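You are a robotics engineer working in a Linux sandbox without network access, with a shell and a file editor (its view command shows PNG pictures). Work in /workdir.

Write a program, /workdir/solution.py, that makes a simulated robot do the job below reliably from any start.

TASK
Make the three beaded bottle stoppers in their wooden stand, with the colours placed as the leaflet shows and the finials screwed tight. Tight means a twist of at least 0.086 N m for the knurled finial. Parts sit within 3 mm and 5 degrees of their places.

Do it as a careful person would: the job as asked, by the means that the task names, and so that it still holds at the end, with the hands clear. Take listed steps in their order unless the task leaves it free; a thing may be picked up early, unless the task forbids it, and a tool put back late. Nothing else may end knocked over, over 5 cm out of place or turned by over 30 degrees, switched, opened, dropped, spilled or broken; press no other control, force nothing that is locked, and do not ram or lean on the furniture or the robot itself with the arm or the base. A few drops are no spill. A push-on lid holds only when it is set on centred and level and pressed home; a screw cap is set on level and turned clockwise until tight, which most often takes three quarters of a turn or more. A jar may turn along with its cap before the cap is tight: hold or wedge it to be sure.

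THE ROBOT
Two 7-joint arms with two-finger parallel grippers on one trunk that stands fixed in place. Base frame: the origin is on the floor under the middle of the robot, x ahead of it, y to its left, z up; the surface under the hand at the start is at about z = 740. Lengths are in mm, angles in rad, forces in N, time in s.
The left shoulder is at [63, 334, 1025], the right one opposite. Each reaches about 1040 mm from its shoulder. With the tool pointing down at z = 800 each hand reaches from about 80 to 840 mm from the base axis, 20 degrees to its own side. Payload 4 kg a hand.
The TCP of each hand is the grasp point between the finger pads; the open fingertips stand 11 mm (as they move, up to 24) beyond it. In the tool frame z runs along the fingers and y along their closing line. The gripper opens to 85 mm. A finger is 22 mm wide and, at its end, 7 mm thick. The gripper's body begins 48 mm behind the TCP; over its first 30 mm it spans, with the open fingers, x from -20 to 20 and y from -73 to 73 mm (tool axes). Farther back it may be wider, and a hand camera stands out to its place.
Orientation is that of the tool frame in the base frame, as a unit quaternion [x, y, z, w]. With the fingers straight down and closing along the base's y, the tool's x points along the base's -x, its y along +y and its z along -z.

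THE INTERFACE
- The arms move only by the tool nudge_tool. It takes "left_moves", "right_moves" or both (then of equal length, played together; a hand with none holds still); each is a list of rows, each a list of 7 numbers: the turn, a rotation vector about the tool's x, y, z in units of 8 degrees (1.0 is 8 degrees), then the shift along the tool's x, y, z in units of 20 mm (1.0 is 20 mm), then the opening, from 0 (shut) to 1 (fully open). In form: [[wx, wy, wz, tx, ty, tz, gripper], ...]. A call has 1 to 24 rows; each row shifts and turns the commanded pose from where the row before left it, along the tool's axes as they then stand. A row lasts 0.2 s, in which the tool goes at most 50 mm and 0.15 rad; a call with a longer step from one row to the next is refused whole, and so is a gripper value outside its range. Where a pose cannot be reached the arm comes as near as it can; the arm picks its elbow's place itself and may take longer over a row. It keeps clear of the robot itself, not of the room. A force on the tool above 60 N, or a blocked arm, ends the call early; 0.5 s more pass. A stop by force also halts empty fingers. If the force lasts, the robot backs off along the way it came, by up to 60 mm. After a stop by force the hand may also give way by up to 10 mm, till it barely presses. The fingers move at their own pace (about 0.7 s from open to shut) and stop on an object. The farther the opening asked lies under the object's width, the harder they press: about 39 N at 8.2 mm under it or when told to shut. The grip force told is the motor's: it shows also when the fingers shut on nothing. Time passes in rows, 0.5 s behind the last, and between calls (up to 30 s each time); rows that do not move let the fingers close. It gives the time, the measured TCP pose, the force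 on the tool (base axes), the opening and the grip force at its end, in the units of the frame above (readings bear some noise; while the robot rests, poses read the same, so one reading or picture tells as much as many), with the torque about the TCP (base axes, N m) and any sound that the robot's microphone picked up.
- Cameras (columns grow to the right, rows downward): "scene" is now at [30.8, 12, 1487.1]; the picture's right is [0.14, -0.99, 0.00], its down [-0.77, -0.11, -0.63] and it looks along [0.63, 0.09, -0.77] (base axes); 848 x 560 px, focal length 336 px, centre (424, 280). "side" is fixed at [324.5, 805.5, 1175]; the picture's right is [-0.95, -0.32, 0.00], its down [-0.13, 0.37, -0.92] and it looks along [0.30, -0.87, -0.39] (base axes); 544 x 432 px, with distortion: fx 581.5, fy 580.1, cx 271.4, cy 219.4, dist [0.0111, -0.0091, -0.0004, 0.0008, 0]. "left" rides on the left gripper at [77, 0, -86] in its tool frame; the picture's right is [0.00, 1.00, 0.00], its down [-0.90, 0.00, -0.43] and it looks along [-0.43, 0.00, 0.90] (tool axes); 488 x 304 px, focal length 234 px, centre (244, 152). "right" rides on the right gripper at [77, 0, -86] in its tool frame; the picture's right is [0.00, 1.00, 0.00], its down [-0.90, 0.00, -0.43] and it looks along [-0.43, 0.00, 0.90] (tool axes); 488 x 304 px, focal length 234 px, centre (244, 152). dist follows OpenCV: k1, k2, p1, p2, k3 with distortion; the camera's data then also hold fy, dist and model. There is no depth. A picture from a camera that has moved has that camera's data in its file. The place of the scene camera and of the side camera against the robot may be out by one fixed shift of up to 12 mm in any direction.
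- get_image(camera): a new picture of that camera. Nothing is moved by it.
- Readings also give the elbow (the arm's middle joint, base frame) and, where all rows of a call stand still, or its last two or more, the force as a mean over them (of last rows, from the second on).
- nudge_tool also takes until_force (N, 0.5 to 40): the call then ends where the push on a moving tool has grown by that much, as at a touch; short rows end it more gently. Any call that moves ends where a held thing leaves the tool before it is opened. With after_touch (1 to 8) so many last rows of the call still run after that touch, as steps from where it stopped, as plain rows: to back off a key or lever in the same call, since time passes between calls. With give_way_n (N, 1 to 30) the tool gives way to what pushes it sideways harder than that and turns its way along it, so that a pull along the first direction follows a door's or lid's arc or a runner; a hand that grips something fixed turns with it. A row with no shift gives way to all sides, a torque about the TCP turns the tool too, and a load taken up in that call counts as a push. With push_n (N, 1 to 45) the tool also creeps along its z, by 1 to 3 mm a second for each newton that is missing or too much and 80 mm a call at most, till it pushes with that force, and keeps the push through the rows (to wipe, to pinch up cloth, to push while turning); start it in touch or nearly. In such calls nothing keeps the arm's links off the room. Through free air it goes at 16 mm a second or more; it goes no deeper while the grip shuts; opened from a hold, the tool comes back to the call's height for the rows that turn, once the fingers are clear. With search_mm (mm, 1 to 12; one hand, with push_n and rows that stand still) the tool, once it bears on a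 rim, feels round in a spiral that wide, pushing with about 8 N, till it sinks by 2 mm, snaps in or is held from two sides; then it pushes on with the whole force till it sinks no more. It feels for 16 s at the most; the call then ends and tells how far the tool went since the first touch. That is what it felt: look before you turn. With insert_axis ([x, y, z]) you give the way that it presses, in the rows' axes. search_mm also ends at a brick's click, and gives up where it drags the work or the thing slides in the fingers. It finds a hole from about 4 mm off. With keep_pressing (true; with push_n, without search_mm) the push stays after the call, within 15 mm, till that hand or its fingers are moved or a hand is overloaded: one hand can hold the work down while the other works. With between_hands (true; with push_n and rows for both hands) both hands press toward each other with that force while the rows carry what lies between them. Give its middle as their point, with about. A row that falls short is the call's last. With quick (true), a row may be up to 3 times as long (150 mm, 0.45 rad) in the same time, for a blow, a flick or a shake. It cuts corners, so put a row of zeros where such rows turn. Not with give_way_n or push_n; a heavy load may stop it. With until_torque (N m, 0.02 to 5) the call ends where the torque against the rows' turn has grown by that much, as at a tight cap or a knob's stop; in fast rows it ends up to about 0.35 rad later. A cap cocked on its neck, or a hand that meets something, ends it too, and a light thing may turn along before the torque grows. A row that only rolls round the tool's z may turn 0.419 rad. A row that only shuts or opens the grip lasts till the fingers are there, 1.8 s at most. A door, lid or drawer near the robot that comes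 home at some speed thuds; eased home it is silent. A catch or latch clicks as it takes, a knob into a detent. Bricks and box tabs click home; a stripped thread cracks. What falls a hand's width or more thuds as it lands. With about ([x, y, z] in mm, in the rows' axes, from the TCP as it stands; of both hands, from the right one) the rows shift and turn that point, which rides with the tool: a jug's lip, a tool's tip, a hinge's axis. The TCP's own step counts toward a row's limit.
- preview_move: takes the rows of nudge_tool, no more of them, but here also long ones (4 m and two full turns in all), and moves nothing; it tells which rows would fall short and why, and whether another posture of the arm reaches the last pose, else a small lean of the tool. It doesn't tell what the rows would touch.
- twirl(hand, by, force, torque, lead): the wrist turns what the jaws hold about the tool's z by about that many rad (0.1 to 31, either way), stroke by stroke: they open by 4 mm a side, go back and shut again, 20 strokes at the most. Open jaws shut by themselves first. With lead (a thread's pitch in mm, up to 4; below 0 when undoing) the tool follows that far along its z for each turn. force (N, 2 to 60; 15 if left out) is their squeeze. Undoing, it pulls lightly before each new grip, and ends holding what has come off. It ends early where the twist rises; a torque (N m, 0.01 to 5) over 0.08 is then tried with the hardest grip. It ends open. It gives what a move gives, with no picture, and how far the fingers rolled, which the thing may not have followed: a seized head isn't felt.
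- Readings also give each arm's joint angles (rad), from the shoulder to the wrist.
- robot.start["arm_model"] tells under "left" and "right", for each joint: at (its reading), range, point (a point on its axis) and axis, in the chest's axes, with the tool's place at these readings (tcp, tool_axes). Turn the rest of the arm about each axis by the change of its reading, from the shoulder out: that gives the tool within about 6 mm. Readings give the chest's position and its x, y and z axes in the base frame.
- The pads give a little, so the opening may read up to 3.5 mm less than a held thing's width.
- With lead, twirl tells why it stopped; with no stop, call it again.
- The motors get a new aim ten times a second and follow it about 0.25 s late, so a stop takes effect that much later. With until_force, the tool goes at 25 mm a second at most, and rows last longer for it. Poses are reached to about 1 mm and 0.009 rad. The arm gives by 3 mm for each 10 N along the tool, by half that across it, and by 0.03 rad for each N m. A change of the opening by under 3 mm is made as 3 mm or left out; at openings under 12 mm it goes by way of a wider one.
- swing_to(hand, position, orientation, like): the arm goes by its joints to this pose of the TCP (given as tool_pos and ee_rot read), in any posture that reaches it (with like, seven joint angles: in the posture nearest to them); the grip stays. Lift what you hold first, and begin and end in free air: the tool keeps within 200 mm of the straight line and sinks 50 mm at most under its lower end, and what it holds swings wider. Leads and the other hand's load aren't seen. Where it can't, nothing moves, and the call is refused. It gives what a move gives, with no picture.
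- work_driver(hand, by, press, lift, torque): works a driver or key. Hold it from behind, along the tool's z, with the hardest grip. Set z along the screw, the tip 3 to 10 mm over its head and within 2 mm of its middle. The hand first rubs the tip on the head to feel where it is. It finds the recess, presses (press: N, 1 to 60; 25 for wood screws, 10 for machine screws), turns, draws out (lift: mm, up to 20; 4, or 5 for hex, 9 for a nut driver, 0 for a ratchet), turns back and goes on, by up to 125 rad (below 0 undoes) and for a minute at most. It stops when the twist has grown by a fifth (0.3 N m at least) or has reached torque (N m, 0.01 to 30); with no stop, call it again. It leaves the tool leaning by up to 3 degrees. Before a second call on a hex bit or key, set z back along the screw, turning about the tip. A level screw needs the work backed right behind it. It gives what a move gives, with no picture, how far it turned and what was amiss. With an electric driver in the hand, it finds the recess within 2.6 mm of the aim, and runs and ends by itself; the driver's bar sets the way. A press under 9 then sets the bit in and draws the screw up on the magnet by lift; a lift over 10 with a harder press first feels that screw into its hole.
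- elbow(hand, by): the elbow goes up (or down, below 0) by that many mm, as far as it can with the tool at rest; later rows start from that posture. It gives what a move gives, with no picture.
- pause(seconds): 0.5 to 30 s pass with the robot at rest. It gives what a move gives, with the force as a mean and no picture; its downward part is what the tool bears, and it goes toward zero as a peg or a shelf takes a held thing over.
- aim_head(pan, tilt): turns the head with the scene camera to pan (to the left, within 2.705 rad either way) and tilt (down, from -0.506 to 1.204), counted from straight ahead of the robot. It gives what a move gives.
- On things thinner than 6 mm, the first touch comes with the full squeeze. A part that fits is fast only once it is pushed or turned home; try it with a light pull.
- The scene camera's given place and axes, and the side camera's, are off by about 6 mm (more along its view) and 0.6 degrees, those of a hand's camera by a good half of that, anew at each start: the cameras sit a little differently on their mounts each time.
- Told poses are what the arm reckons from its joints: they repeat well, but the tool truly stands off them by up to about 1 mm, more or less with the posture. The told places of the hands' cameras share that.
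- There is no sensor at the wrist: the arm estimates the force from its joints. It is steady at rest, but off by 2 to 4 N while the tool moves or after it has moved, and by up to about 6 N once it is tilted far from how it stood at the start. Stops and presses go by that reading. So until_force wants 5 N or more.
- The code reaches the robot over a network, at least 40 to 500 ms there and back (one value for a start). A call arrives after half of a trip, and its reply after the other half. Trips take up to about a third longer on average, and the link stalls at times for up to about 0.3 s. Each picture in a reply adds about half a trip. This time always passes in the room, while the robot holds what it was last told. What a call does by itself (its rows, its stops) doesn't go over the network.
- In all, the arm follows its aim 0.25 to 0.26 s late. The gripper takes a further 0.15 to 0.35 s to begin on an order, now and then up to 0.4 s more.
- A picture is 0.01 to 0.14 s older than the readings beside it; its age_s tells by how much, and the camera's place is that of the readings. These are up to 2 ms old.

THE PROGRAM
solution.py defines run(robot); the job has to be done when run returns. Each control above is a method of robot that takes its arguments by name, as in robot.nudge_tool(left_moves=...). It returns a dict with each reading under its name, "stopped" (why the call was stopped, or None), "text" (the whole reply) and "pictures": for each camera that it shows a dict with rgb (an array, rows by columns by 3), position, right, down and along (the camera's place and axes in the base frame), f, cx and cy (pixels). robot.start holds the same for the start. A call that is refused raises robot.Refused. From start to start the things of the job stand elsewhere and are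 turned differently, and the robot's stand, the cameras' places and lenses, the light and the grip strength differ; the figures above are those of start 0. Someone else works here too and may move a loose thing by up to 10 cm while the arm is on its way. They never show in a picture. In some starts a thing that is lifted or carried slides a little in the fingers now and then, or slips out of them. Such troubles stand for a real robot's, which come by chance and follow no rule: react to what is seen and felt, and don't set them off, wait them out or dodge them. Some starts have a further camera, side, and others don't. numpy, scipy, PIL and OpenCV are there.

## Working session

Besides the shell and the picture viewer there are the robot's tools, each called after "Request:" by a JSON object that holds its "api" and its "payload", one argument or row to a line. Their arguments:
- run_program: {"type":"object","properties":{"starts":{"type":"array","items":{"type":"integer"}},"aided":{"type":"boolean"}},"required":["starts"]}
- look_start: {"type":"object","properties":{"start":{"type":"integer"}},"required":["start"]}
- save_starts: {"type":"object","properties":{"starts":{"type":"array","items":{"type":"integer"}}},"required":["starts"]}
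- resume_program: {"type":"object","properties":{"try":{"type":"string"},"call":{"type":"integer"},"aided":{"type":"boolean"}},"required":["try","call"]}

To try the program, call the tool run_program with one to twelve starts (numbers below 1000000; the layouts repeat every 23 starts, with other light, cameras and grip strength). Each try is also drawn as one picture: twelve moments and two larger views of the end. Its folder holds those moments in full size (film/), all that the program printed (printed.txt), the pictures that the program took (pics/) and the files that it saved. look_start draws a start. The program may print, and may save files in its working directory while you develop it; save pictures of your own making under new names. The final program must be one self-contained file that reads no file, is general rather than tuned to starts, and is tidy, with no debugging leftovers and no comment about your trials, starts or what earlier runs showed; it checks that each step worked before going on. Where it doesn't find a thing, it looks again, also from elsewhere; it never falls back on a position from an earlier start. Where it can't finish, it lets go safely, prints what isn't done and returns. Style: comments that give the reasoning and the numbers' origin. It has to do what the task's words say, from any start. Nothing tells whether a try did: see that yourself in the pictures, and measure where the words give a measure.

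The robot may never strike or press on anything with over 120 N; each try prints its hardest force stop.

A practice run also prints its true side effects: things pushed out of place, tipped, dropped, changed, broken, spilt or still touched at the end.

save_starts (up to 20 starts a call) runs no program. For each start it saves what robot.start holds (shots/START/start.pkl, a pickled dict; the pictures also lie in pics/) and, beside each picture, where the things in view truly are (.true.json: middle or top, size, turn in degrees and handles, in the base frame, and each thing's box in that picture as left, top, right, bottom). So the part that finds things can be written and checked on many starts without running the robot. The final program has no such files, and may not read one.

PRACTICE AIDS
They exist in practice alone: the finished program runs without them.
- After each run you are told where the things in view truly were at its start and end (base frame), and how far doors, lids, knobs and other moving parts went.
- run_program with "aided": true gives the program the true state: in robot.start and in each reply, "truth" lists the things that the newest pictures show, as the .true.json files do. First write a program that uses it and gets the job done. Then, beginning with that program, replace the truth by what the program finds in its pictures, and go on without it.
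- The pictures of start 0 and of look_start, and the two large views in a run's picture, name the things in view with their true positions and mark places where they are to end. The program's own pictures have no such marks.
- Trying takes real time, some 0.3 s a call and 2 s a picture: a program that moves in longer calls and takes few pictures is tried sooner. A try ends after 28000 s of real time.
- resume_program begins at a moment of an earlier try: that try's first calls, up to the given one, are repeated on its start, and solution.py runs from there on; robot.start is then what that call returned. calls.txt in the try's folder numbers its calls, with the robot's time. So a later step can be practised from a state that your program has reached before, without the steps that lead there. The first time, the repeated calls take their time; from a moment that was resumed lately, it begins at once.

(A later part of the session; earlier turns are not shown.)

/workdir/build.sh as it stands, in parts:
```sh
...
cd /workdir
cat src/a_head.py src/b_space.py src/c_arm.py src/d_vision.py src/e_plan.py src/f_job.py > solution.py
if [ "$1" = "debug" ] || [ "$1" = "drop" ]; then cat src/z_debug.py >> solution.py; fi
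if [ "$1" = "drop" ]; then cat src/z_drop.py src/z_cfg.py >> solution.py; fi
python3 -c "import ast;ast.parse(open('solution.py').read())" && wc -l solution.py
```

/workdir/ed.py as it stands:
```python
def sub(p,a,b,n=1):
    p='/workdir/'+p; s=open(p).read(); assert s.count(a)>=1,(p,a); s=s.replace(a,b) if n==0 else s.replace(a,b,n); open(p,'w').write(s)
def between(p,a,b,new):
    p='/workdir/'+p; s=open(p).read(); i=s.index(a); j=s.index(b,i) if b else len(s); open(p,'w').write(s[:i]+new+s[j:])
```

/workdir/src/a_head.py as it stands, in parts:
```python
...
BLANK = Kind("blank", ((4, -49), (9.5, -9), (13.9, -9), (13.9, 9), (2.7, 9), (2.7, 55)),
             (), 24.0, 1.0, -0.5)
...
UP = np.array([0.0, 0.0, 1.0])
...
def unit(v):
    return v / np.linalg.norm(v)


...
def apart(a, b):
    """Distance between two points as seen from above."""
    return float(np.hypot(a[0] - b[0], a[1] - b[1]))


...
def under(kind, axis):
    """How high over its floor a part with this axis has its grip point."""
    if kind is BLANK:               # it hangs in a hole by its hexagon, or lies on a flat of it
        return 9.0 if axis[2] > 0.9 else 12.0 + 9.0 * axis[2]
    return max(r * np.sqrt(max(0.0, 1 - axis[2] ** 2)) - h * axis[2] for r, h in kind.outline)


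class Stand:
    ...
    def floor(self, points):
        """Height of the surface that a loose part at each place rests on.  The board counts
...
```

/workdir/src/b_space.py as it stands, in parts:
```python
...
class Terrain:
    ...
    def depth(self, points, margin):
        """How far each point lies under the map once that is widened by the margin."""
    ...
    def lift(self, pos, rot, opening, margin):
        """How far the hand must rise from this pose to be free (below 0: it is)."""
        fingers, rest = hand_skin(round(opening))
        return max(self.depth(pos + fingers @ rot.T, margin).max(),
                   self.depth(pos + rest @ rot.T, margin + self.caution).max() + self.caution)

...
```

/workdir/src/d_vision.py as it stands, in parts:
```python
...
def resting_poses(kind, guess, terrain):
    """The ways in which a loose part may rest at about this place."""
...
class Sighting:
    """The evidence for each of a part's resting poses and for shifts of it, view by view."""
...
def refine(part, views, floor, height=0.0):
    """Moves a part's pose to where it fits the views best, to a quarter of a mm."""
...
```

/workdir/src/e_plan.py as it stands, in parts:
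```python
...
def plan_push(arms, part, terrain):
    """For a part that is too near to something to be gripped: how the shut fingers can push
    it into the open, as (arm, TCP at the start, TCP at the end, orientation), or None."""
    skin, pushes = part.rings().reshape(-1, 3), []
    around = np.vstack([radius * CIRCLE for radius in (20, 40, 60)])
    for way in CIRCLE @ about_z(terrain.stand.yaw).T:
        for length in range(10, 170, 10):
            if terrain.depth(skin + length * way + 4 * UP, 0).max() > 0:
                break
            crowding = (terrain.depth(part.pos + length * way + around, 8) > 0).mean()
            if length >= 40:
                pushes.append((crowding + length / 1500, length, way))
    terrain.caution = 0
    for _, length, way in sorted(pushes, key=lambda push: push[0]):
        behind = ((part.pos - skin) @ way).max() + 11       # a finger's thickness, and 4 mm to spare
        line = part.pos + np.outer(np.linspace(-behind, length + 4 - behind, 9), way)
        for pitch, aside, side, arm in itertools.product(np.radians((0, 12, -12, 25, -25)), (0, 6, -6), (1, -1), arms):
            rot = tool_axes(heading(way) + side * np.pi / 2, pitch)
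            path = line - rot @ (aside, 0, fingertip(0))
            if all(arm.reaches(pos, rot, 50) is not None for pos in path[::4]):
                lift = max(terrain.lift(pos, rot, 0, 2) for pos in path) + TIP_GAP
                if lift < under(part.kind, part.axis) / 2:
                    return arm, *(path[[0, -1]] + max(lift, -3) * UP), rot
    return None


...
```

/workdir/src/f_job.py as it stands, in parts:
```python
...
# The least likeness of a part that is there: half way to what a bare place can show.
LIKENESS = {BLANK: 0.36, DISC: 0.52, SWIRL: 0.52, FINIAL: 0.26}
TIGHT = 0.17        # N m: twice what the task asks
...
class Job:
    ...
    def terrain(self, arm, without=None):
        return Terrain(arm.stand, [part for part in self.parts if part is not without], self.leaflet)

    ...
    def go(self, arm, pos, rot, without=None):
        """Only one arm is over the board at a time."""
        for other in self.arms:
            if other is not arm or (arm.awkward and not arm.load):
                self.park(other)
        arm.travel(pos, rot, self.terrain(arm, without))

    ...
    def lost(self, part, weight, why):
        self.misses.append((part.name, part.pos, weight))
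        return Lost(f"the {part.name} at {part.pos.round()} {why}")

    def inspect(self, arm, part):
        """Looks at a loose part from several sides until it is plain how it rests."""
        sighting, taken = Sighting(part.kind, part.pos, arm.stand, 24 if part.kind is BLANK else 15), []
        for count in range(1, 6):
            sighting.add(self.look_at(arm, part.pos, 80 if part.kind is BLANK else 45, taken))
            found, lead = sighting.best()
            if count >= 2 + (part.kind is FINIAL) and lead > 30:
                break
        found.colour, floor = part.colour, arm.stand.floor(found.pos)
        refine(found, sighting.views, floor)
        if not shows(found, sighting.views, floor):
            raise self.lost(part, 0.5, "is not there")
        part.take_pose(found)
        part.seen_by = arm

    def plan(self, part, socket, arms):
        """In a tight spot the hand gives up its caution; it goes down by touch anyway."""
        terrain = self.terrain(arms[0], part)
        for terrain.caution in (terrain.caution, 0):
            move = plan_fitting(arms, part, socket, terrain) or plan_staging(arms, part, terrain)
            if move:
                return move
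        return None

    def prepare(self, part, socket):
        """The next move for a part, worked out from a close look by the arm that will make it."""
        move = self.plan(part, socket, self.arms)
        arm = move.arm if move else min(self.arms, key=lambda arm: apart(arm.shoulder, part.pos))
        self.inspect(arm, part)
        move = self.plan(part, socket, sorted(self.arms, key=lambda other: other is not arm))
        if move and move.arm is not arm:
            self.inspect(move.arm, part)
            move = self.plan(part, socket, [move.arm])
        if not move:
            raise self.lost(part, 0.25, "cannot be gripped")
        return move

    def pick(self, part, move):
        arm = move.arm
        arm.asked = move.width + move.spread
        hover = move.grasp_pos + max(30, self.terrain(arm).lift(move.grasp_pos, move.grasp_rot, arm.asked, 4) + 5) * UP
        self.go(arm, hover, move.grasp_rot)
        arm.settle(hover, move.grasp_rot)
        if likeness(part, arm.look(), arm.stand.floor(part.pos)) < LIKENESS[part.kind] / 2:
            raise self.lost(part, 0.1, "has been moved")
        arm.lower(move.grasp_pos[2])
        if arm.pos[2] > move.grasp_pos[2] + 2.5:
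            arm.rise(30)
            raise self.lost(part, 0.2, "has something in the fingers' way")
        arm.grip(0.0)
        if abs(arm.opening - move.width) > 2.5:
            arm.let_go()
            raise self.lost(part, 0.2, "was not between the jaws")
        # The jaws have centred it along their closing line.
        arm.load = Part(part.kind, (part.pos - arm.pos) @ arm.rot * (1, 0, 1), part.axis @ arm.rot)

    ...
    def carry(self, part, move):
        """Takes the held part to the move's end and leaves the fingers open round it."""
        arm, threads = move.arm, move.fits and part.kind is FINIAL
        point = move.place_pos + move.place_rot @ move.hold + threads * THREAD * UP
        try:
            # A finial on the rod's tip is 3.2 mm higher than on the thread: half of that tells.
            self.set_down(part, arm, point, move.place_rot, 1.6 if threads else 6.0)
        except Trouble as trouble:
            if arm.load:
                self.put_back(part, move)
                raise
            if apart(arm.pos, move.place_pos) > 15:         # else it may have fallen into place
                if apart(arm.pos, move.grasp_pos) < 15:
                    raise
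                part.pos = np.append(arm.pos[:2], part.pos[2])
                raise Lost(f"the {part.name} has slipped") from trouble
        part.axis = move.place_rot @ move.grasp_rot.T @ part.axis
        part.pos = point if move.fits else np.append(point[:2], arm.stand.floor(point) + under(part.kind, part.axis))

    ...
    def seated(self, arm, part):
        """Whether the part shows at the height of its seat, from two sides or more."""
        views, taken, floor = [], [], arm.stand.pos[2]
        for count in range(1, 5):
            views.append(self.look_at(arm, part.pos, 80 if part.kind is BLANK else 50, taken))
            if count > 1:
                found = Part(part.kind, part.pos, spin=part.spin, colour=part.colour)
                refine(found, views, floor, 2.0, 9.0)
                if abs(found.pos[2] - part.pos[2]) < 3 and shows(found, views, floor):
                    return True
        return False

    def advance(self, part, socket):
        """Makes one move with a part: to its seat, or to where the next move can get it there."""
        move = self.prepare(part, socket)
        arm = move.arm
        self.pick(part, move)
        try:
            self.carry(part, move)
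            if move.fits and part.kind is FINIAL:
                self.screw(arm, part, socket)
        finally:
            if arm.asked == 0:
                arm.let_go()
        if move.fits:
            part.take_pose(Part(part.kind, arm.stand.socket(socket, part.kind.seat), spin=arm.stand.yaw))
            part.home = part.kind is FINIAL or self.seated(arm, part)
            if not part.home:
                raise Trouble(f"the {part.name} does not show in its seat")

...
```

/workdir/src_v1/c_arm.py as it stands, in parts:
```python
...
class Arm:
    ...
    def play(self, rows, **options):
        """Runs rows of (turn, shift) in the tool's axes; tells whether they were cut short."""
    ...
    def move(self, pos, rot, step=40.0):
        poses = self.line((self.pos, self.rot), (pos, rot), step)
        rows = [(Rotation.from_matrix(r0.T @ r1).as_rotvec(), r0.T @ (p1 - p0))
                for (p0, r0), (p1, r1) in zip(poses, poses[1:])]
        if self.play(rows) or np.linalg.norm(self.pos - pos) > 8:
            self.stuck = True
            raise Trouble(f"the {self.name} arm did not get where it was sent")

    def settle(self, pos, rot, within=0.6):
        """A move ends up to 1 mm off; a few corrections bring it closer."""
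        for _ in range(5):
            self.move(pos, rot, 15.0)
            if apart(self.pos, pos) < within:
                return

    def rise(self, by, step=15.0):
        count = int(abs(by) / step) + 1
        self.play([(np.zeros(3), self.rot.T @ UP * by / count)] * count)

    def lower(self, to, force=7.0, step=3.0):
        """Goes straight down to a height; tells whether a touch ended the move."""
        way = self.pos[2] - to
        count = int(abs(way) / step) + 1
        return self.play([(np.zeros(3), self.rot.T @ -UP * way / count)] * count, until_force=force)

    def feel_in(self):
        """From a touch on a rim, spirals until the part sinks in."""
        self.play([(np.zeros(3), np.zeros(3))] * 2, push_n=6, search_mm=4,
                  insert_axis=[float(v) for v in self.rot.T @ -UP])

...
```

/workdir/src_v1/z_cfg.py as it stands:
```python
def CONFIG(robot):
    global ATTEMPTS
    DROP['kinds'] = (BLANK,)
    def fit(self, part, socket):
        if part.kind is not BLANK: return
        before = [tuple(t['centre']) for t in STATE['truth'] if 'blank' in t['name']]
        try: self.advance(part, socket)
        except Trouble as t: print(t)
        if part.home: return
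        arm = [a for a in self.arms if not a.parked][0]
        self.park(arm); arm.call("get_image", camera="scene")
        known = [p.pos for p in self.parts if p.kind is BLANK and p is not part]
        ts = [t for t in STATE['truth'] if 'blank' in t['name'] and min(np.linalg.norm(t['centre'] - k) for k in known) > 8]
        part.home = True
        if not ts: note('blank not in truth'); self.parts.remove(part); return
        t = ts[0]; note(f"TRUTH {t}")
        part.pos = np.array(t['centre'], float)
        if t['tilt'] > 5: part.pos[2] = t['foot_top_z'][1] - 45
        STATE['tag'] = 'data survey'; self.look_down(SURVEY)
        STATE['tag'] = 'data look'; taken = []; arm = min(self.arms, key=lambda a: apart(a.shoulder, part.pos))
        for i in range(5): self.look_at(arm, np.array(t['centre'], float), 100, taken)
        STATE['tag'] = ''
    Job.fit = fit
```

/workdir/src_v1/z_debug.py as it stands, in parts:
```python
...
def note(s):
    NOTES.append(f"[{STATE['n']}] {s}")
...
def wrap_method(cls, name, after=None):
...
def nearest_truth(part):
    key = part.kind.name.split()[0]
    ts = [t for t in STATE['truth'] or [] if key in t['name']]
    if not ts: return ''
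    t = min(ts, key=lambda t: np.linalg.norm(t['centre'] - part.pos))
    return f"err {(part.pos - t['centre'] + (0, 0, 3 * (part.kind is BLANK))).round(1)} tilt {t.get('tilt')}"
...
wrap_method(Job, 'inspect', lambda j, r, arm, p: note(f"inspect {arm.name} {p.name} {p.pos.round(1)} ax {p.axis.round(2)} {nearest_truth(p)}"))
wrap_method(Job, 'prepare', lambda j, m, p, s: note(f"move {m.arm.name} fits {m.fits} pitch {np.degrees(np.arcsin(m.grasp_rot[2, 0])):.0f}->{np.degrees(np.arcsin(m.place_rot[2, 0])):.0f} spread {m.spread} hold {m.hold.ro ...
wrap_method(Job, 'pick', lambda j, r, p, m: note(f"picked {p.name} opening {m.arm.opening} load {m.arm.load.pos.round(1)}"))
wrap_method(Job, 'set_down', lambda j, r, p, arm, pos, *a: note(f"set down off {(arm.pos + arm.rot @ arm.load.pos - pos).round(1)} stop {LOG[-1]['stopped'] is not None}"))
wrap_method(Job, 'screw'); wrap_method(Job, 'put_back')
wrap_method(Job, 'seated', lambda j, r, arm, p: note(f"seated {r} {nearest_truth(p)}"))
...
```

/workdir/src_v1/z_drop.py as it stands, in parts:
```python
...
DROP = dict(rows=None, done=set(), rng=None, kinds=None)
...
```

```bash
cd /workdir && python3 - <<'E'
from ed import *
sub('src/e_plan.py','''            if terrain.depth(skin + length * way + 4 * UP, 0).max() > 0:
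                break
''','''            if terrain.depth((3 * skin + part.pos) / 4 + length * way + 2 * UP, 0).max() > 0:
                break                       # blocked; what its outer quarter grazes only turns it aside
''')
between('src/c_arm.py','    def lower(','    def feel_in(','''    def feel(self, to, step=3.0):
        """Goes straight to a point; tells whether a touch ended the move.  7 N is over the
        force reading's error, and a third of what makes the board slide."""
        way = to - self.pos
        count = int(np.linalg.norm(way) / step) + 1
        return self.play([(np.zeros(3), way @ self.rot / count)] * count, until_force=7)

    def lower(self, height, step=3.0):
        return self.feel(np.append(self.pos[:2], height), step)

''')
sub('src/f_job.py','LIKENESS = {BLANK: 0.36,','LIKENESS = {BLANK: 0.34,')
sub('src/f_job.py','''        sighting, taken = Sighting(part.kind, part.pos, arm.stand, 24 if part.kind is BLANK else 15), []
''','''        poses = resting_poses(part.kind, part.pos, self.terrain(arm, part))
        sighting, taken = Sighting(poses, arm.stand, 24 if part.kind is BLANK else 15), []
''')
sub('src/f_job.py','''        if not move:
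            raise self.lost(part, 0.25, "cannot be gripped")
        return move
''','''        return move

    def push(self, part):
        """Shoves a part that cannot be gripped where it lies into the open."""
        push = plan_push(self.arms, part, self.terrain(part.seen_by, part))
        if not push:
            raise self.lost(part, 0.25, "can neither be gripped nor pushed")
        arm, start, end, rot = push
        arm.asked = 0.0
        self.approach(arm, start, rot)
        if not arm.lower(start[2]):
            arm.feel(end, 5.0)
        pos = part.pos + (arm.pos - start)
        arm.feel(arm.pos + 3 * unit(start - end))
        arm.rise(30)
        part.pos = np.append(pos[:2], arm.stand.floor(pos) + under(part.kind, part.axis))

    def approach(self, arm, pos, rot):
        """Brings the hand to rest exactly over a pose, at a height where it is still free."""
        hover = pos + max(30, self.terrain(arm).lift(pos, rot, arm.asked, 4) + 5) * UP
        self.go(arm, hover, rot)
        arm.settle(hover, rot)
''')
sub('src/f_job.py','''        hover = move.grasp_pos + max(30, self.terrain(arm).lift(move.grasp_pos, move.grasp_rot, arm.asked, 4) + 5) * UP
        self.go(arm, hover, move.grasp_rot)
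        arm.settle(hover, move.grasp_rot)
''','''        self.approach(arm, move.grasp_pos, move.grasp_rot)
''')
sub('src/f_job.py','''        move = self.prepare(part, socket)
        arm = move.arm
''','''        move = self.prepare(part, socket)
        if not move:
            self.push(part)
            return
        arm = move.arm
''')
sub('src/f_job.py',"refine(found, views, floor, 2.0, 9.0)","refine(found, views, floor, 9.0)")
sub('src/f_job.py','''                if apart(arm.pos, move.grasp_pos) < 15:
                    raise
''','''                if apart(arm.pos, move.grasp_pos) < 15 or part.kind is BLANK:
                    raise                                   # its old place, or hole, is looked at first
''')
sub('src/z_debug.py','''lambda j, m, p, s: note(f"move''','''lambda j, m, p, s: note("no move" if not m else f"move''')
sub('src/z_debug.py','''wrap_method(Job, 'screw');''','''wrap_method(Job, 'push', lambda j, r, p: note(f"pushed to {p.pos.round(1)} {nearest_truth(p)}")); wrap_method(Job, 'screw');''')
open('src/z_cfg.py','w').write('''def CONFIG(robot):
    DROP['kinds'] = (BLANK,)
    DROP['range'][BLANK] = (5, 8)
    _fit = Job.fit
    def fit(self, part, socket):
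        if part.kind is BLANK: _fit(self, part, socket)
    Job.fit = fit
''')
E
grep -n "force=" src/*.py | grep -v z_; (timeout 500 python3 p3.py finial 1 50 > v/b.txt 2>&1 &  timeout 500 python3 p1.py $(seq 0 22) > v/a.txt 2>&1; wait); grep -c NONE v/a.txt; cut -c1-250 v/a.txt | head -8; grep -E "NONE|finial" v/b.txt; ./build.sh drop
```

```text
src/c_arm.py:129:        return self.play([(np.zeros(3), way @ self.rot / count)] * count, until_force=7)
src/f_job.py:313:            reply = arm.call("twirl", hand=arm.name, by=24, force=15, torque=TIGHT, lead=PITCH)
0
0 (12) [613.  90.] || l0^0, l0^0, l0^0, || l0^0, l0^0, l0^0, || l0/14^0, l0^0, l0^0, || l0^0, r0^0, r0/9x5^0, 3s
1 (12) [663. -60.] || l10^1, r10^1, r0^0, || l0^0, l10/14^2, l18/14^3, || r10/14^0, r0^0, r18^0, || l0^0, r0^0, r-35>55^2 r0^0, 3s
2 (12) [663. -60.] || l10^1, r10^1, r0^0, || l0^0, l10/14^2, l18/14^3, || r18^0, r-35>55^0 r-35>55^2 r0^0, r0^0, || l0^0, r0^0, r-35x2>55^4 r0^0, 3s
3 (12) [613.  90.] || l0^0, l0^0, l0^0, || l0^0, l0^0, l0^0, || l0^0, l0^0, r10^0, || l0^0, r0^0, r18/14>18^0 r-35x2>55^3 r0^0, 3s
4 (12) [663.  40.] || l0^0, l0^0, l10^1, || l0^0, l0^0, l10/14^2, || l-10/9x6^0, l0^0, r0^0, || r0>0^0 l0^0, r0>0^0 l0^0, r18>18^0 r-35x2>55^3 r0^0, 3s
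5 (12) [613.  40.] || l0^0, l0^0, l0^0, || l0^0, l0^0, l0^0, || l-10/9x-4^0, r0^0, l0^0, || l0/9^0, r0^0, r0^0, 3s
6 (12) [613. 140.] || l0^0, l0^0, l0^0, || l0^0, l0^0, l0^0, || l18^0, l0^0, r0/14^0, || l0^0, r0>0^0 l0^0, r0^0, 3s
7 (12) [613.  90.] || l0^0, l0^0, l0^0, || l0^0, l0^0, l0^0, || l10^0, l0^0, l-10^0, || l0/9x-5^0, r0>0^0 l0^0, r10>10^0 r-35x2>55^3 r0^0, 3s
12 1 [ 31. -75.  10.] [ 1. -0.  0.]  NOPUSH NONE 5s
21 0 [ 57.  -5. -44.] [-0.7  0.7  0. ]  push r [ 0. 44.] p0 tip -3; push l [  0. -44.] p0 tip -3; push r [ 0. 44.] p0 tip -3; NONE 11s
0 0 [-47. -38. -44.] [ 1.  -0.3  0. ]  push l [ 0. 54.] p12 tip 2; push l [  0. -44.] p12 tip -4; push l [ 0. 44.] p12 tip -4; NONE 28s
21 2 [ 50.  44. -44.] [-0.7  0.7  0. ]  NOPUSH NONE 4s
8 1 [ 53. -18. -44.] [ 0.4 -0.9  0. ]  NOPUSH NONE 3s
2 2 [11. 27. 10.] [-0.4 -0.9  0. ]  NOPUSH NONE 4s
18 1 [ 57.  -2. -44.] [-0.3  0.9  0. ]  NOPUSH NONE 2s
finial [0.14 0.26]
1498 solution.py
```

Request:
{"api": "run_program", "payload": {
  "starts": [6,9,11,12,14,15,19,21],
  "aided": true
}}

```text
start 6: the program ran to its end; ended at 518 s after 247 calls; force stops 0; side effects: none; picture: runs/019_start6/film.png
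truly, at the start (base frame, mm): stopper blank middle [703.0, 305.0, 810.0], turned -90.0 degrees; white disc bead middle [563.0, 380.0, 766.0], turned -90.0 degrees; blue swirl bead middle [742.0, -80.0, 767.0], turned 162.0 degrees; stopper blank middle [633.0, 305.0, 810.0], turned -90.0 degrees; yellow disc bead middle [703.0, 380.0, 766.0], turned -90.0 degrees; green swirl bead middle [544.0, -132.0, 767.0], turned -136.0 degrees; stopper blank middle [563.0, 305.0, 810.0], turned -90.0 degrees; purple disc bead middle [633.0, 380.0, 766.0], turned -90.0 degrees; orange swirl bead middle [646.0, -2.0, 767.0], turned 10.0 degrees; knurled finial middle [641.0, -102.0, 764.0], turned -164.0 degrees; knurled finial middle [612.0, -151.0, 764.0], turned 103.0 degrees; knurled finial middle [504.0, 126.0, 764.0], turned -123.0 degrees; stopper stand middle [613.0, 140.0, 781.0], turned -90.0 degrees; stopper board middle [613.0, 140.0, 769.0], turned -90.0 degrees
truly, at the end (base frame, mm): stopper blank middle [613.0, 208.0, 812.0], turned 150.0 degrees; white disc bead middle [563.0, 380.0, 766.0], turned -90.0 degrees; blue swirl bead middle [742.0, -80.0, 767.0], turned 162.0 degrees; stopper blank middle [613.0, 140.0, 812.0], turned -90.0 degrees; yellow disc bead middle [703.0, 380.0, 766.0], turned -90.0 degrees; green swirl bead middle [544.0, -132.0, 767.0], turned -136.0 degrees; stopper blank middle [613.0, 72.0, 812.0], turned -90.0 degrees; purple disc bead middle [633.0, 380.0, 766.0], turned -90.0 degrees; orange swirl bead middle [646.0, -2.0, 767.0], turned 10.0 degrees; knurled finial middle [641.0, -102.0, 764.0], turned -164.0 degrees; knurled finial middle [612.0, -151.0, 764.0], turned 103.0 degrees; knurled finial middle [504.0, 126.0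, 764.0], turned -123.0 degrees; stopper stand middle [613.0, 140.0, 781.0], turned -90.0 degrees; stopper board middle [613.0, 140.0, 769.0], turned -90.0 degrees
[83] the steel blank does not show in its seat
[87] the steel blank at [614. 208. 808.] is not there
[144] the part left the fingers
[182] the part left the fingers
[186] the steel blank at [564. 306. 806.] is not there
[246] The three stoppers are built and tight.

start 9: the program ran to its end; ended at 1757 s after 697 calls; force stops 0; side effects: none; picture: runs/019_start9/film.png
truly, at the start (base frame, mm): stopper blank middle [703.0, 105.0, 810.0], turned -90.0 degrees; white disc bead middle [563.0, 180.0, 766.0], turned -90.0 degrees; blue swirl bead middle [747.0, -33.0, 767.0], turned 150.0 degrees; stopper blank middle [633.0, 105.0, 810.0], turned -90.0 degrees; yellow disc bead middle [703.0, 180.0, 766.0], turned -90.0 degrees; green swirl bead middle [515.0, -218.0, 767.0], turned -172.0 degrees; stopper blank middle [563.0, 105.0, 810.0], turned -90.0 degrees; purple disc bead middle [633.0, 180.0, 766.0], turned -90.0 degrees; orange swirl bead middle [746.0, -187.0, 767.0], turned -91.0 degrees; knurled finial middle [649.0, -338.0, 764.0], turned 42.0 degrees; knurled finial middle [747.0, -330.0, 764.0], turned 23.0 degrees; knurled finial middle [495.0, -118.0, 764.0], turned -106.0 degrees; stopper stand middle [613.0, -60.0, 781.0], turned -90.0 degrees; stopper board middle [613.0, -60.0, 769.0], turned -90.0 degrees
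truly, at the end (base frame, mm): stopper blank middle [689.0, 19.0, 768.0], turned -155.0 degrees; white disc bead middle [563.0, 180.0, 766.0], turned -90.0 degrees; blue swirl bead middle [747.0, -33.0, 767.0], turned 150.0 degrees; stopper blank middle [633.0, 105.0, 810.0], turned -90.0 degrees; yellow disc bead middle [703.0, 180.0, 766.0], turned -90.0 degrees; green swirl bead middle [515.0, -218.0, 767.0], turned -172.0 degrees; stopper blank middle [563.0, 105.0, 810.0], turned -90.0 degrees; purple disc bead middle [633.0, 180.0, 766.0], turned -90.0 degrees; orange swirl bead middle [746.0, -187.0, 767.0], turned -91.0 degrees; knurled finial middle [649.0, -338.0, 764.0], turned 42.0 degrees; knurled finial middle [747.0, -330.0, 764.0], turned 23.0 degrees; knurled finial middle [495.0, -118.0, 764.0], turned -106.0 degrees
[73] the part left the fingers
[77] the steel blank at [702. 106. 806.] is not there
[117] the steel blank at [690.  22. 768.] has something in the fingers' way
[170] the steel blank at [688.  22. 768.] has something in the fingers' way
[223] the steel blank at [690.  22. 768.] has something in the fingers' way
[277] the steel blank at [690.  22. 768.] has something in the fingers' way
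[328] the steel blank at [689.  23. 768.] has something in the fingers' way
[380] the steel blank at [689.  22. 769.] has something in the fingers' way
[432] the steel blank at [689.  23. 769.] has something in the fingers' way
[484] the steel blank at [689.  22. 769.] has something in the fingers' way
[539] the steel blank at [689.  21. 769.] has something in the fingers' way
[592] the steel blank at [689.  22. 769.] has something in the fingers' way
[642] the steel blank at [689.  23. 769.] has something in the fingers' way
[694] the steel blank at [689.  22. 769.] has something in the fingers' way
[694] Not finished: the steel blank could not be fitted. Not fitted: steel blank, steel blank, steel blank, white disc bead, yellow disc bead, purple disc bead, blue swirl bead, green swirl bead, orange swirl bead, steel finial, steel finial, steel finial.

start 11: the program ran to its end; ended at 882 s after 377 calls; force stops 0; side effects: none; picture: runs/019_start11/film.png
truly, at the start (base frame, mm): stopper blank middle [703.0, 255.0, 810.0], turned -90.0 degrees; white disc bead middle [563.0, 330.0, 766.0], turned -90.0 degrees; blue swirl bead middle [740.0, -23.0, 767.0], turned -24.0 degrees; stopper blank middle [633.0, 255.0, 810.0], turned -90.0 degrees; yellow disc bead middle [703.0, 330.0, 766.0], turned -90.0 degrees; green swirl bead middle [525.0, 141.0, 767.0], turned 127.0 degrees; stopper blank middle [563.0, 255.0, 810.0], turned -90.0 degrees; purple disc bead middle [633.0, 330.0, 766.0], turned -90.0 degrees; orange swirl bead middle [703.0, 158.0, 767.0], turned -20.0 degrees; knurled finial middle [732.0, -134.0, 764.0], turned -108.0 degrees; knurled finial middle [628.0, -211.0, 764.0], turned 28.0 degrees; knurled finial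 middle [482.0, -201.0, 764.0], turned -82.0 degrees; stopper stand middle [613.0, 90.0, 781.0], turned -90.0 degrees; stopper board middle [613.0, 90.0, 769.0], turned -90.0 degrees
truly, at the end (base frame, mm): stopper blank middle [613.0, 158.0, 812.0], turned -90.0 degrees; white disc bead middle [563.0, 330.0, 766.0], turned -90.0 degrees; blue swirl bead middle [740.0, -23.0, 767.0], turned -24.0 degrees; stopper blank middle [613.0, 90.0, 812.0], turned 32.0 degrees; yellow disc bead middle [703.0, 330.0, 766.0], turned -90.0 degrees; green swirl bead middle [501.0, 122.0, 767.0], turned 171.0 degrees; stopper blank middle [614.0, 22.0, 812.0], turned 30.0 degrees; purple disc bead middle [633.0, 330.0, 766.0], turned -90.0 degrees; orange swirl bead middle [724.0, 157.0, 767.0], turned -69.0 degrees; knurled finial middle [732.0, -134.0, 764.0], turned -108.0 degrees; knurled finial middle [628.0, -211.0, 764.0], turned 28.0 degrees; knurled finial middle [482.0, -201.0, 764.0], turned -82.0 degrees
[73] the part left the fingers
[77] the steel blank at [704. 254. 807.] is not there
[172] the part left the fingers
[176] the steel blank at [634. 254. 807.] is not there
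[311] the part left the fingers
[315] the steel blank at [564. 254. 807.] is not there
[376] The three stoppers are built and tight.

start 12: the program ran to its end; ended at 1123 s after 516 calls; force stops 0; side effects: none; picture: runs/019_start12/film.png
truly, at the start (base frame, mm): stopper blank middle [753.0, 255.0, 810.0], turned -90.0 degrees; white disc bead middle [613.0, 330.0, 766.0], turned -90.0 degrees; blue swirl bead middle [796.0, 92.0, 767.0], turned 83.0 degrees; stopper blank middle [683.0, 255.0, 810.0], turned -90.0 degrees; yellow disc bead middle [753.0, 330.0, 766.0], turned -90.0 degrees; green swirl bead middle [554.0, 55.0, 767.0], turned -75.0 degrees; stopper blank middle [613.0, 255.0, 810.0], turned -90.0 degrees; purple disc bead middle [683.0, 330.0, 766.0], turned -90.0 degrees; orange swirl bead middle [779.0, -126.0, 767.0], turned -143.0 degrees; knurled finial middle [736.0, -193.0, 764.0], turned 42.0 degrees; knurled finial middle [719.0, -144.0, 764.0], turned 38.0 degrees; knurled finial middle [542.0, -118.0, 764.0], turned 61.0 degrees; stopper stand middle [663.0, 90.0, 781.0], turned -90.0 degrees; stopper board middle [663.0, 90.0, 769.0], turned -90.0 degrees
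truly, at the end (base frame, mm): stopper blank middle [723.0, 164.0, 768.0], turned -2.0 degrees; white disc bead middle [613.0, 330.0, 766.0], turned -90.0 degrees; blue swirl bead middle [796.0, 92.0, 767.0], turned 83.0 degrees; stopper blank middle [683.0, 255.0, 810.0], turned -90.0 degrees; yellow disc bead middle [753.0, 330.0, 766.0], turned -90.0 degrees; green swirl bead middle [554.0, 55.0, 767.0], turned -75.0 degrees; stopper blank middle [613.0, 255.0, 810.0], turned -90.0 degrees; purple disc bead middle [683.0, 330.0, 766.0], turned -90.0 degrees; orange swirl bead middle [779.0, -126.0, 767.0], turned -143.0 degrees; knurled finial middle [736.0, -193.0, 764.0], turned 42.0 degrees; knurled finial middle [719.0, -144.0, 764.0], turned 38.0 degrees; knurled finial middle [542.0, -118.0, 764.0], turned 61.0 degrees
[76] the part left the fingers
[80] the steel blank at [752. 255. 807.] is not there
[105] the steel blank at [721. 168. 767.] can neither be gripped nor pushed
[142] the steel blank at [721. 168. 766.] can neither be gripped nor pushed
[179] the steel blank at [721. 168. 767.] can neither be gripped nor pushed
[216] the steel blank at [721. 168. 767.] can neither be gripped nor pushed
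[254] the steel blank at [721. 167. 766.] can neither be gripped nor pushed
[291] the steel blank at [721. 168. 767.] can neither be gripped nor pushed
[328] the steel blank at [721. 168. 767.] can neither be gripped nor pushed
[366] the steel blank at [721. 168. 766.] can neither be gripped nor pushed
[403] the steel blank at [721. 168. 766.] can neither be gripped nor pushed
[440] the steel blank at [721. 168. 767.] can neither be gripped nor pushed
[478] the steel blank at [721. 168. 766.] can neither be gripped nor pushed
[515] the steel blank at [721. 168. 766.] can neither be gripped nor pushed
[515] Not finished: the steel blank could not be fitted. Not fitted: steel blank, steel blank, steel blank, white disc bead, yellow disc bead, purple disc bead, blue swirl bead, green swirl bead, orange swirl bead, steel finial, steel finial, steel finial.

start 14: the program ran to its end; ended at 1273 s after 531 calls; force stops 0; side effects: none; picture: runs/019_start14/film.png
truly, at the start (base frame, mm): stopper blank middle [753.0, 255.0, 810.0], turned -90.0 degrees; white disc bead middle [613.0, 330.0, 766.0], turned -90.0 degrees; blue swirl bead middle [775.0, 207.0, 767.0], turned -171.0 degrees; stopper blank middle [683.0, 255.0, 810.0], turned -90.0 degrees; yellow disc bead middle [753.0, 330.0, 766.0], turned -90.0 degrees; green swirl bead middle [540.0, -161.0, 767.0], turned 82.0 degrees; stopper blank middle [613.0, 255.0, 810.0], turned -90.0 degrees; purple disc bead middle [683.0, 330.0, 766.0], turned -90.0 degrees; orange swirl bead middle [773.0, 76.0, 767.0], turned -136.0 degrees; knurled finial middle [744.0, -200.0, 764.0], turned 7.0 degrees; knurled finial middle [641.0, -128.0, 764.0], turned 115.0 degrees; knurled finial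 middle [601.0, -41.0, 764.0], turned 142.0 degrees; stopper stand middle [663.0, 90.0, 781.0], turned -90.0 degrees; stopper board middle [663.0, 90.0, 769.0], turned -90.0 degrees
truly, at the end (base frame, mm): stopper blank middle [754.0, 221.0, 768.0], turned -101.0 degrees; white disc bead middle [613.0, 330.0, 766.0], turned -90.0 degrees; blue swirl bead middle [783.0, 195.0, 767.0], turned -165.0 degrees; stopper blank middle [683.0, 255.0, 810.0], turned -90.0 degrees; yellow disc bead middle [753.0, 330.0, 766.0], turned -90.0 degrees; green swirl bead middle [540.0, -161.0, 767.0], turned 82.0 degrees; stopper blank middle [613.0, 255.0, 810.0], turned -90.0 degrees; purple disc bead middle [683.0, 330.0, 766.0], turned -90.0 degrees; orange swirl bead middle [773.0, 76.0, 767.0], turned -136.0 degrees; knurled finial middle [744.0, -200.0, 764.0], turned 8.0 degrees; knurled finial middle [641.0, -128.0, 764.0], turned 115.0 degrees; knurled finial middle [601.0, -41.0, 764.0], turned 142.0 degrees
[73] the part left the fingers
[77] the steel blank at [753. 255. 807.] is not there
[101] the steel blank at [751. 220. 768.] can neither be gripped nor pushed
[137] the steel blank at [751. 221. 768.] can neither be gripped nor pushed
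[173] the steel blank at [750. 220. 767.] can neither be gripped nor pushed
[212] the steel blank at [750. 221. 767.] can neither be gripped nor pushed
[251] the steel blank at [750. 220. 767.] can neither be gripped nor pushed
[294] the steel blank at [ 258. -492.  749.] is not there
[328] the steel blank at [ 258. -492.  749.] is not there
[368] the steel blank at [514. 369. 763.] is not there
[409] the steel blank at [514. 333. 763.] is not there
[453] the steel blank at [612. 330. 769.] is not there
[488] the steel blank at [612. 330. 769.] is not there
[530] the steel blank at [592. 390. 763.] is not there
[530] Not finished: the steel blank could not be fitted. Not fitted: steel blank, steel blank, steel blank, white disc bead, yellow disc bead, purple disc bead, blue swirl bead, green swirl bead, orange swirl bead, steel finial, steel finial, steel finial.

start 15: the program ran to its end; ended at 1134 s after 460 calls; force stops 0; side effects: none; picture: runs/019_start15/film.png
truly, at the start (base frame, mm): stopper blank middle [703.0, 255.0, 810.0], turned -90.0 degrees; white disc bead middle [563.0, 330.0, 766.0], turned -90.0 degrees; blue swirl bead middle [741.0, 28.0, 767.0], turned -33.0 degrees; stopper blank middle [633.0, 255.0, 810.0], turned -90.0 degrees; yellow disc bead middle [703.0, 330.0, 766.0], turned -90.0 degrees; green swirl bead middle [474.0, 125.0, 767.0], turned -162.0 degrees; stopper blank middle [563.0, 255.0, 810.0], turned -90.0 degrees; purple disc bead middle [633.0, 330.0, 766.0], turned -90.0 degrees; orange swirl bead middle [751.0, -65.0, 767.0], turned -153.0 degrees; knurled finial middle [681.0, -214.0, 764.0], turned -177.0 degrees; knurled finial middle [683.0, -173.0, 764.0], turned -167.0 degrees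; knurled finial middle [537.0, -20.0, 764.0], turned 13.0 degrees; stopper stand middle [613.0, 90.0, 781.0], turned -90.0 degrees; stopper board middle [613.0, 90.0, 769.0], turned -90.0 degrees
truly, at the end (base frame, mm): stopper blank middle [612.0, 158.0, 812.0], turned 31.0 degrees; white disc bead middle [563.0, 330.0, 766.0], turned -90.0 degrees; blue swirl bead middle [741.0, 28.0, 767.0], turned -33.0 degrees; stopper blank middle [613.0, 90.0, 812.0], turned -88.0 degrees; yellow disc bead middle [703.0, 330.0, 766.0], turned -90.0 degrees; green swirl bead middle [474.0, 125.0, 767.0], turned -162.0 degrees; stopper blank middle [552.0, 73.0, 768.0], turned -25.0 degrees; purple disc bead middle [633.0, 330.0, 766.0], turned -90.0 degrees; orange swirl bead middle [751.0, -65.0, 767.0], turned -153.0 degrees; knurled finial middle [681.0, -214.0, 764.0], turned -177.0 degrees; knurled finial middle [683.0, -173.0, 764.0], turned -167.0 degrees; knurled finial middle [537.0, -20.0, 764.0], turned 13.0 degrees
[73] the part left the fingers
[77] the steel blank at [701. 256. 807.] is not there
[171] the part left the fingers
[175] the steel blank at [631. 255. 807.] is not there
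[250] the part left the fingers
[254] the steel blank at [561. 255. 807.] is not there
[457] Not finished: the steel blank could not be fitted. Not fitted: steel blank, white disc bead, yellow disc bead, purple disc bead, blue swirl bead, green swirl bead, orange swirl bead, steel finial, steel finial, steel finial.

start 19: the program ran to its end; ended at 1656 s after 795 calls; force stops 0; side effects: none; picture: runs/019_start19/film.png
truly, at the start (base frame, mm): stopper blank middle [703.0, 155.0, 810.0], turned -90.0 degrees; white disc bead middle [563.0, 230.0, 766.0], turned -90.0 degrees; blue swirl bead middle [719.0, -39.0, 767.0], turned 63.0 degrees; stopper blank middle [633.0, 155.0, 810.0], turned -90.0 degrees; yellow disc bead middle [703.0, 230.0, 766.0], turned -90.0 degrees; green swirl bead middle [514.0, 116.0, 767.0], turned 69.0 degrees; stopper blank middle [563.0, 155.0, 810.0], turned -90.0 degrees; purple disc bead middle [633.0, 230.0, 766.0], turned -90.0 degrees; orange swirl bead middle [753.0, -151.0, 767.0], turned -173.0 degrees; knurled finial middle [634.0, -235.0, 764.0], turned 11.0 degrees; knurled finial middle [759.0, -294.0, 764.0], turned -127.0 degrees; knurled finial middle [493.0, -32.0, 764.0], turned -119.0 degrees; stopper stand middle [613.0, -10.0, 781.0], turned -90.0 degrees; stopper board middle [613.0, -10.0, 769.0], turned -90.0 degrees
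truly, at the end (base frame, mm): stopper blank middle [612.0, 58.0, 812.0], turned -150.0 degrees; white disc bead middle [563.0, 230.0, 766.0], turned -90.0 degrees; blue swirl bead middle [719.0, -39.0, 767.0], turned 63.0 degrees; stopper blank middle [694.0, 32.0, 768.0], turned 22.0 degrees; yellow disc bead middle [703.0, 230.0, 766.0], turned -90.0 degrees; green swirl bead middle [514.0, 116.0, 767.0], turned 69.0 degrees; stopper blank middle [563.0, 155.0, 810.0], turned -90.0 degrees; purple disc bead middle [633.0, 230.0, 766.0], turned -90.0 degrees; orange swirl bead middle [753.0, -151.0, 767.0], turned -173.0 degrees; knurled finial middle [634.0, -235.0, 764.0], turned 11.0 degrees; knurled finial middle [759.0, -294.0, 764.0], turned -127.0 degrees; knurled finial middle [493.0, -32.0, 764.0], turned -119.0 degrees
[73] the part left the fingers
[77] the steel blank at [702. 156. 807.] is not there
[132] the part left the fingers
[136] the steel blank at [632. 156. 807.] is not there
[177] the steel blank at [694.  34. 767.] has something in the fingers' way
[232] the steel blank at [694.  33. 768.] has something in the fingers' way
[289] the steel blank at [693.  34. 767.] has something in the fingers' way
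[344] the steel blank at [694.  33. 767.] has something in the fingers' way
[399] the steel blank at [694.  33. 767.] has something in the fingers' way
[454] the steel blank at [693.  34. 767.] has something in the fingers' way
[509] the steel blank at [694.  33. 768.] has something in the fingers' way
[564] the steel blank at [694.  34. 767.] has something in the fingers' way
[619] the steel blank at [694.  33. 766.] has something in the fingers' way
[677] the steel blank at [694.  34. 766.] has something in the fingers' way
[735] the steel blank at [694.  34. 766.] has something in the fingers' way
[792] the steel blank at [694.  33. 768.] has something in the fingers' way
[792] Not finished: the steel blank could not be fitted. Not fitted: steel blank, steel blank, white disc bead, yellow disc bead, purple disc bead, blue swirl bead, green swirl bead, orange swirl bead, steel finial, steel finial, steel finial.

start 21: the program ran to its end; ended at 1611 s after 627 calls; force stops 0; side effects: none; picture: runs/019_start21/film.png
truly, at the start (base frame, mm): stopper blank middle [703.0, 155.0, 810.0], turned -90.0 degrees; white disc bead middle [563.0, 230.0, 766.0], turned -90.0 degrees; blue swirl bead middle [706.0, 87.0, 767.0], turned -136.0 degrees; stopper blank middle [633.0, 155.0, 810.0], turned -90.0 degrees; yellow disc bead middle [703.0, 230.0, 766.0], turned -90.0 degrees; green swirl bead middle [529.0, -131.0, 767.0], turned 14.0 degrees; stopper blank middle [563.0, 155.0, 810.0], turned -90.0 degrees; purple disc bead middle [633.0, 230.0, 766.0], turned -90.0 degrees; orange swirl bead middle [611.0, -227.0, 767.0], turned 98.0 degrees; knurled finial middle [765.0, -309.0, 764.0], turned 44.0 degrees; knurled finial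 middle [601.0, -285.0, 764.0], turned -4.0 degrees; knurled finial middle [464.0, -140.0, 764.0], turned 150.0 degrees; stopper stand middle [613.0, -10.0, 781.0], turned -90.0 degrees; stopper board middle [613.0, -10.0, 769.0], turned -90.0 degrees
truly, at the end (base frame, mm): stopper blank middle [613.0, 57.0, 812.0], turned -150.0 degrees; white disc bead middle [563.0, 230.0, 766.0], turned -90.0 degrees; blue swirl bead middle [706.0, 87.0, 767.0], turned -136.0 degrees; stopper blank middle [635.0, 124.0, 797.0], turned -53.0 degrees; yellow disc bead middle [703.0, 230.0, 766.0], turned -90.0 degrees; green swirl bead middle [529.0, -131.0, 767.0], turned 14.0 degrees; stopper blank middle [563.0, 155.0, 810.0], turned -90.0 degrees; purple disc bead middle [633.0, 230.0, 766.0], turned -90.0 degrees; orange swirl bead middle [611.0, -227.0, 767.0], turned 98.0 degrees; knurled finial middle [765.0, -309.0, 764.0], turned 44.0 degrees; knurled finial middle [601.0, -285.0, 764.0], turned -4.0 degrees; knurled finial middle [464.0, -140.0, 764.0], turned 150.0 degrees
[73] the part left the fingers
[77] the steel blank at [701. 156. 806.] is not there
[158] the part left the fingers
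[162] the steel blank at [632. 156. 806.] is not there
[199] the steel blank at [641. 121. 762.] is not there
[239] the steel blank at [637. 103. 762.] is not there
[276] the steel blank at [617.  91. 816.] is not there
[314] the steel blank at [ 201. -456.  748.] is not there
[351] the steel blank at [ 201. -456.  748.] is not there
[393] the steel blank at [463. 272. 762.] is not there
[434] the steel blank at [463. 242. 762.] is not there
[472] the steel blank at [561. 232. 768.] is not there
[511] the steel blank at [561. 230. 768.] is not there
[549] the steel blank at [619. 145. 815.] has been moved
[584] the steel blank at [633. 139. 806.] is not there
[626] the steel blank at [587.  87. 816.] is not there
[626] Not finished: the steel blank could not be fitted. Not fitted: steel blank, steel blank, white disc bead, yellow disc bead, purple disc bead, blue swirl bead, green swirl bead, orange swirl bead, steel finial, steel finial, steel finial.
```

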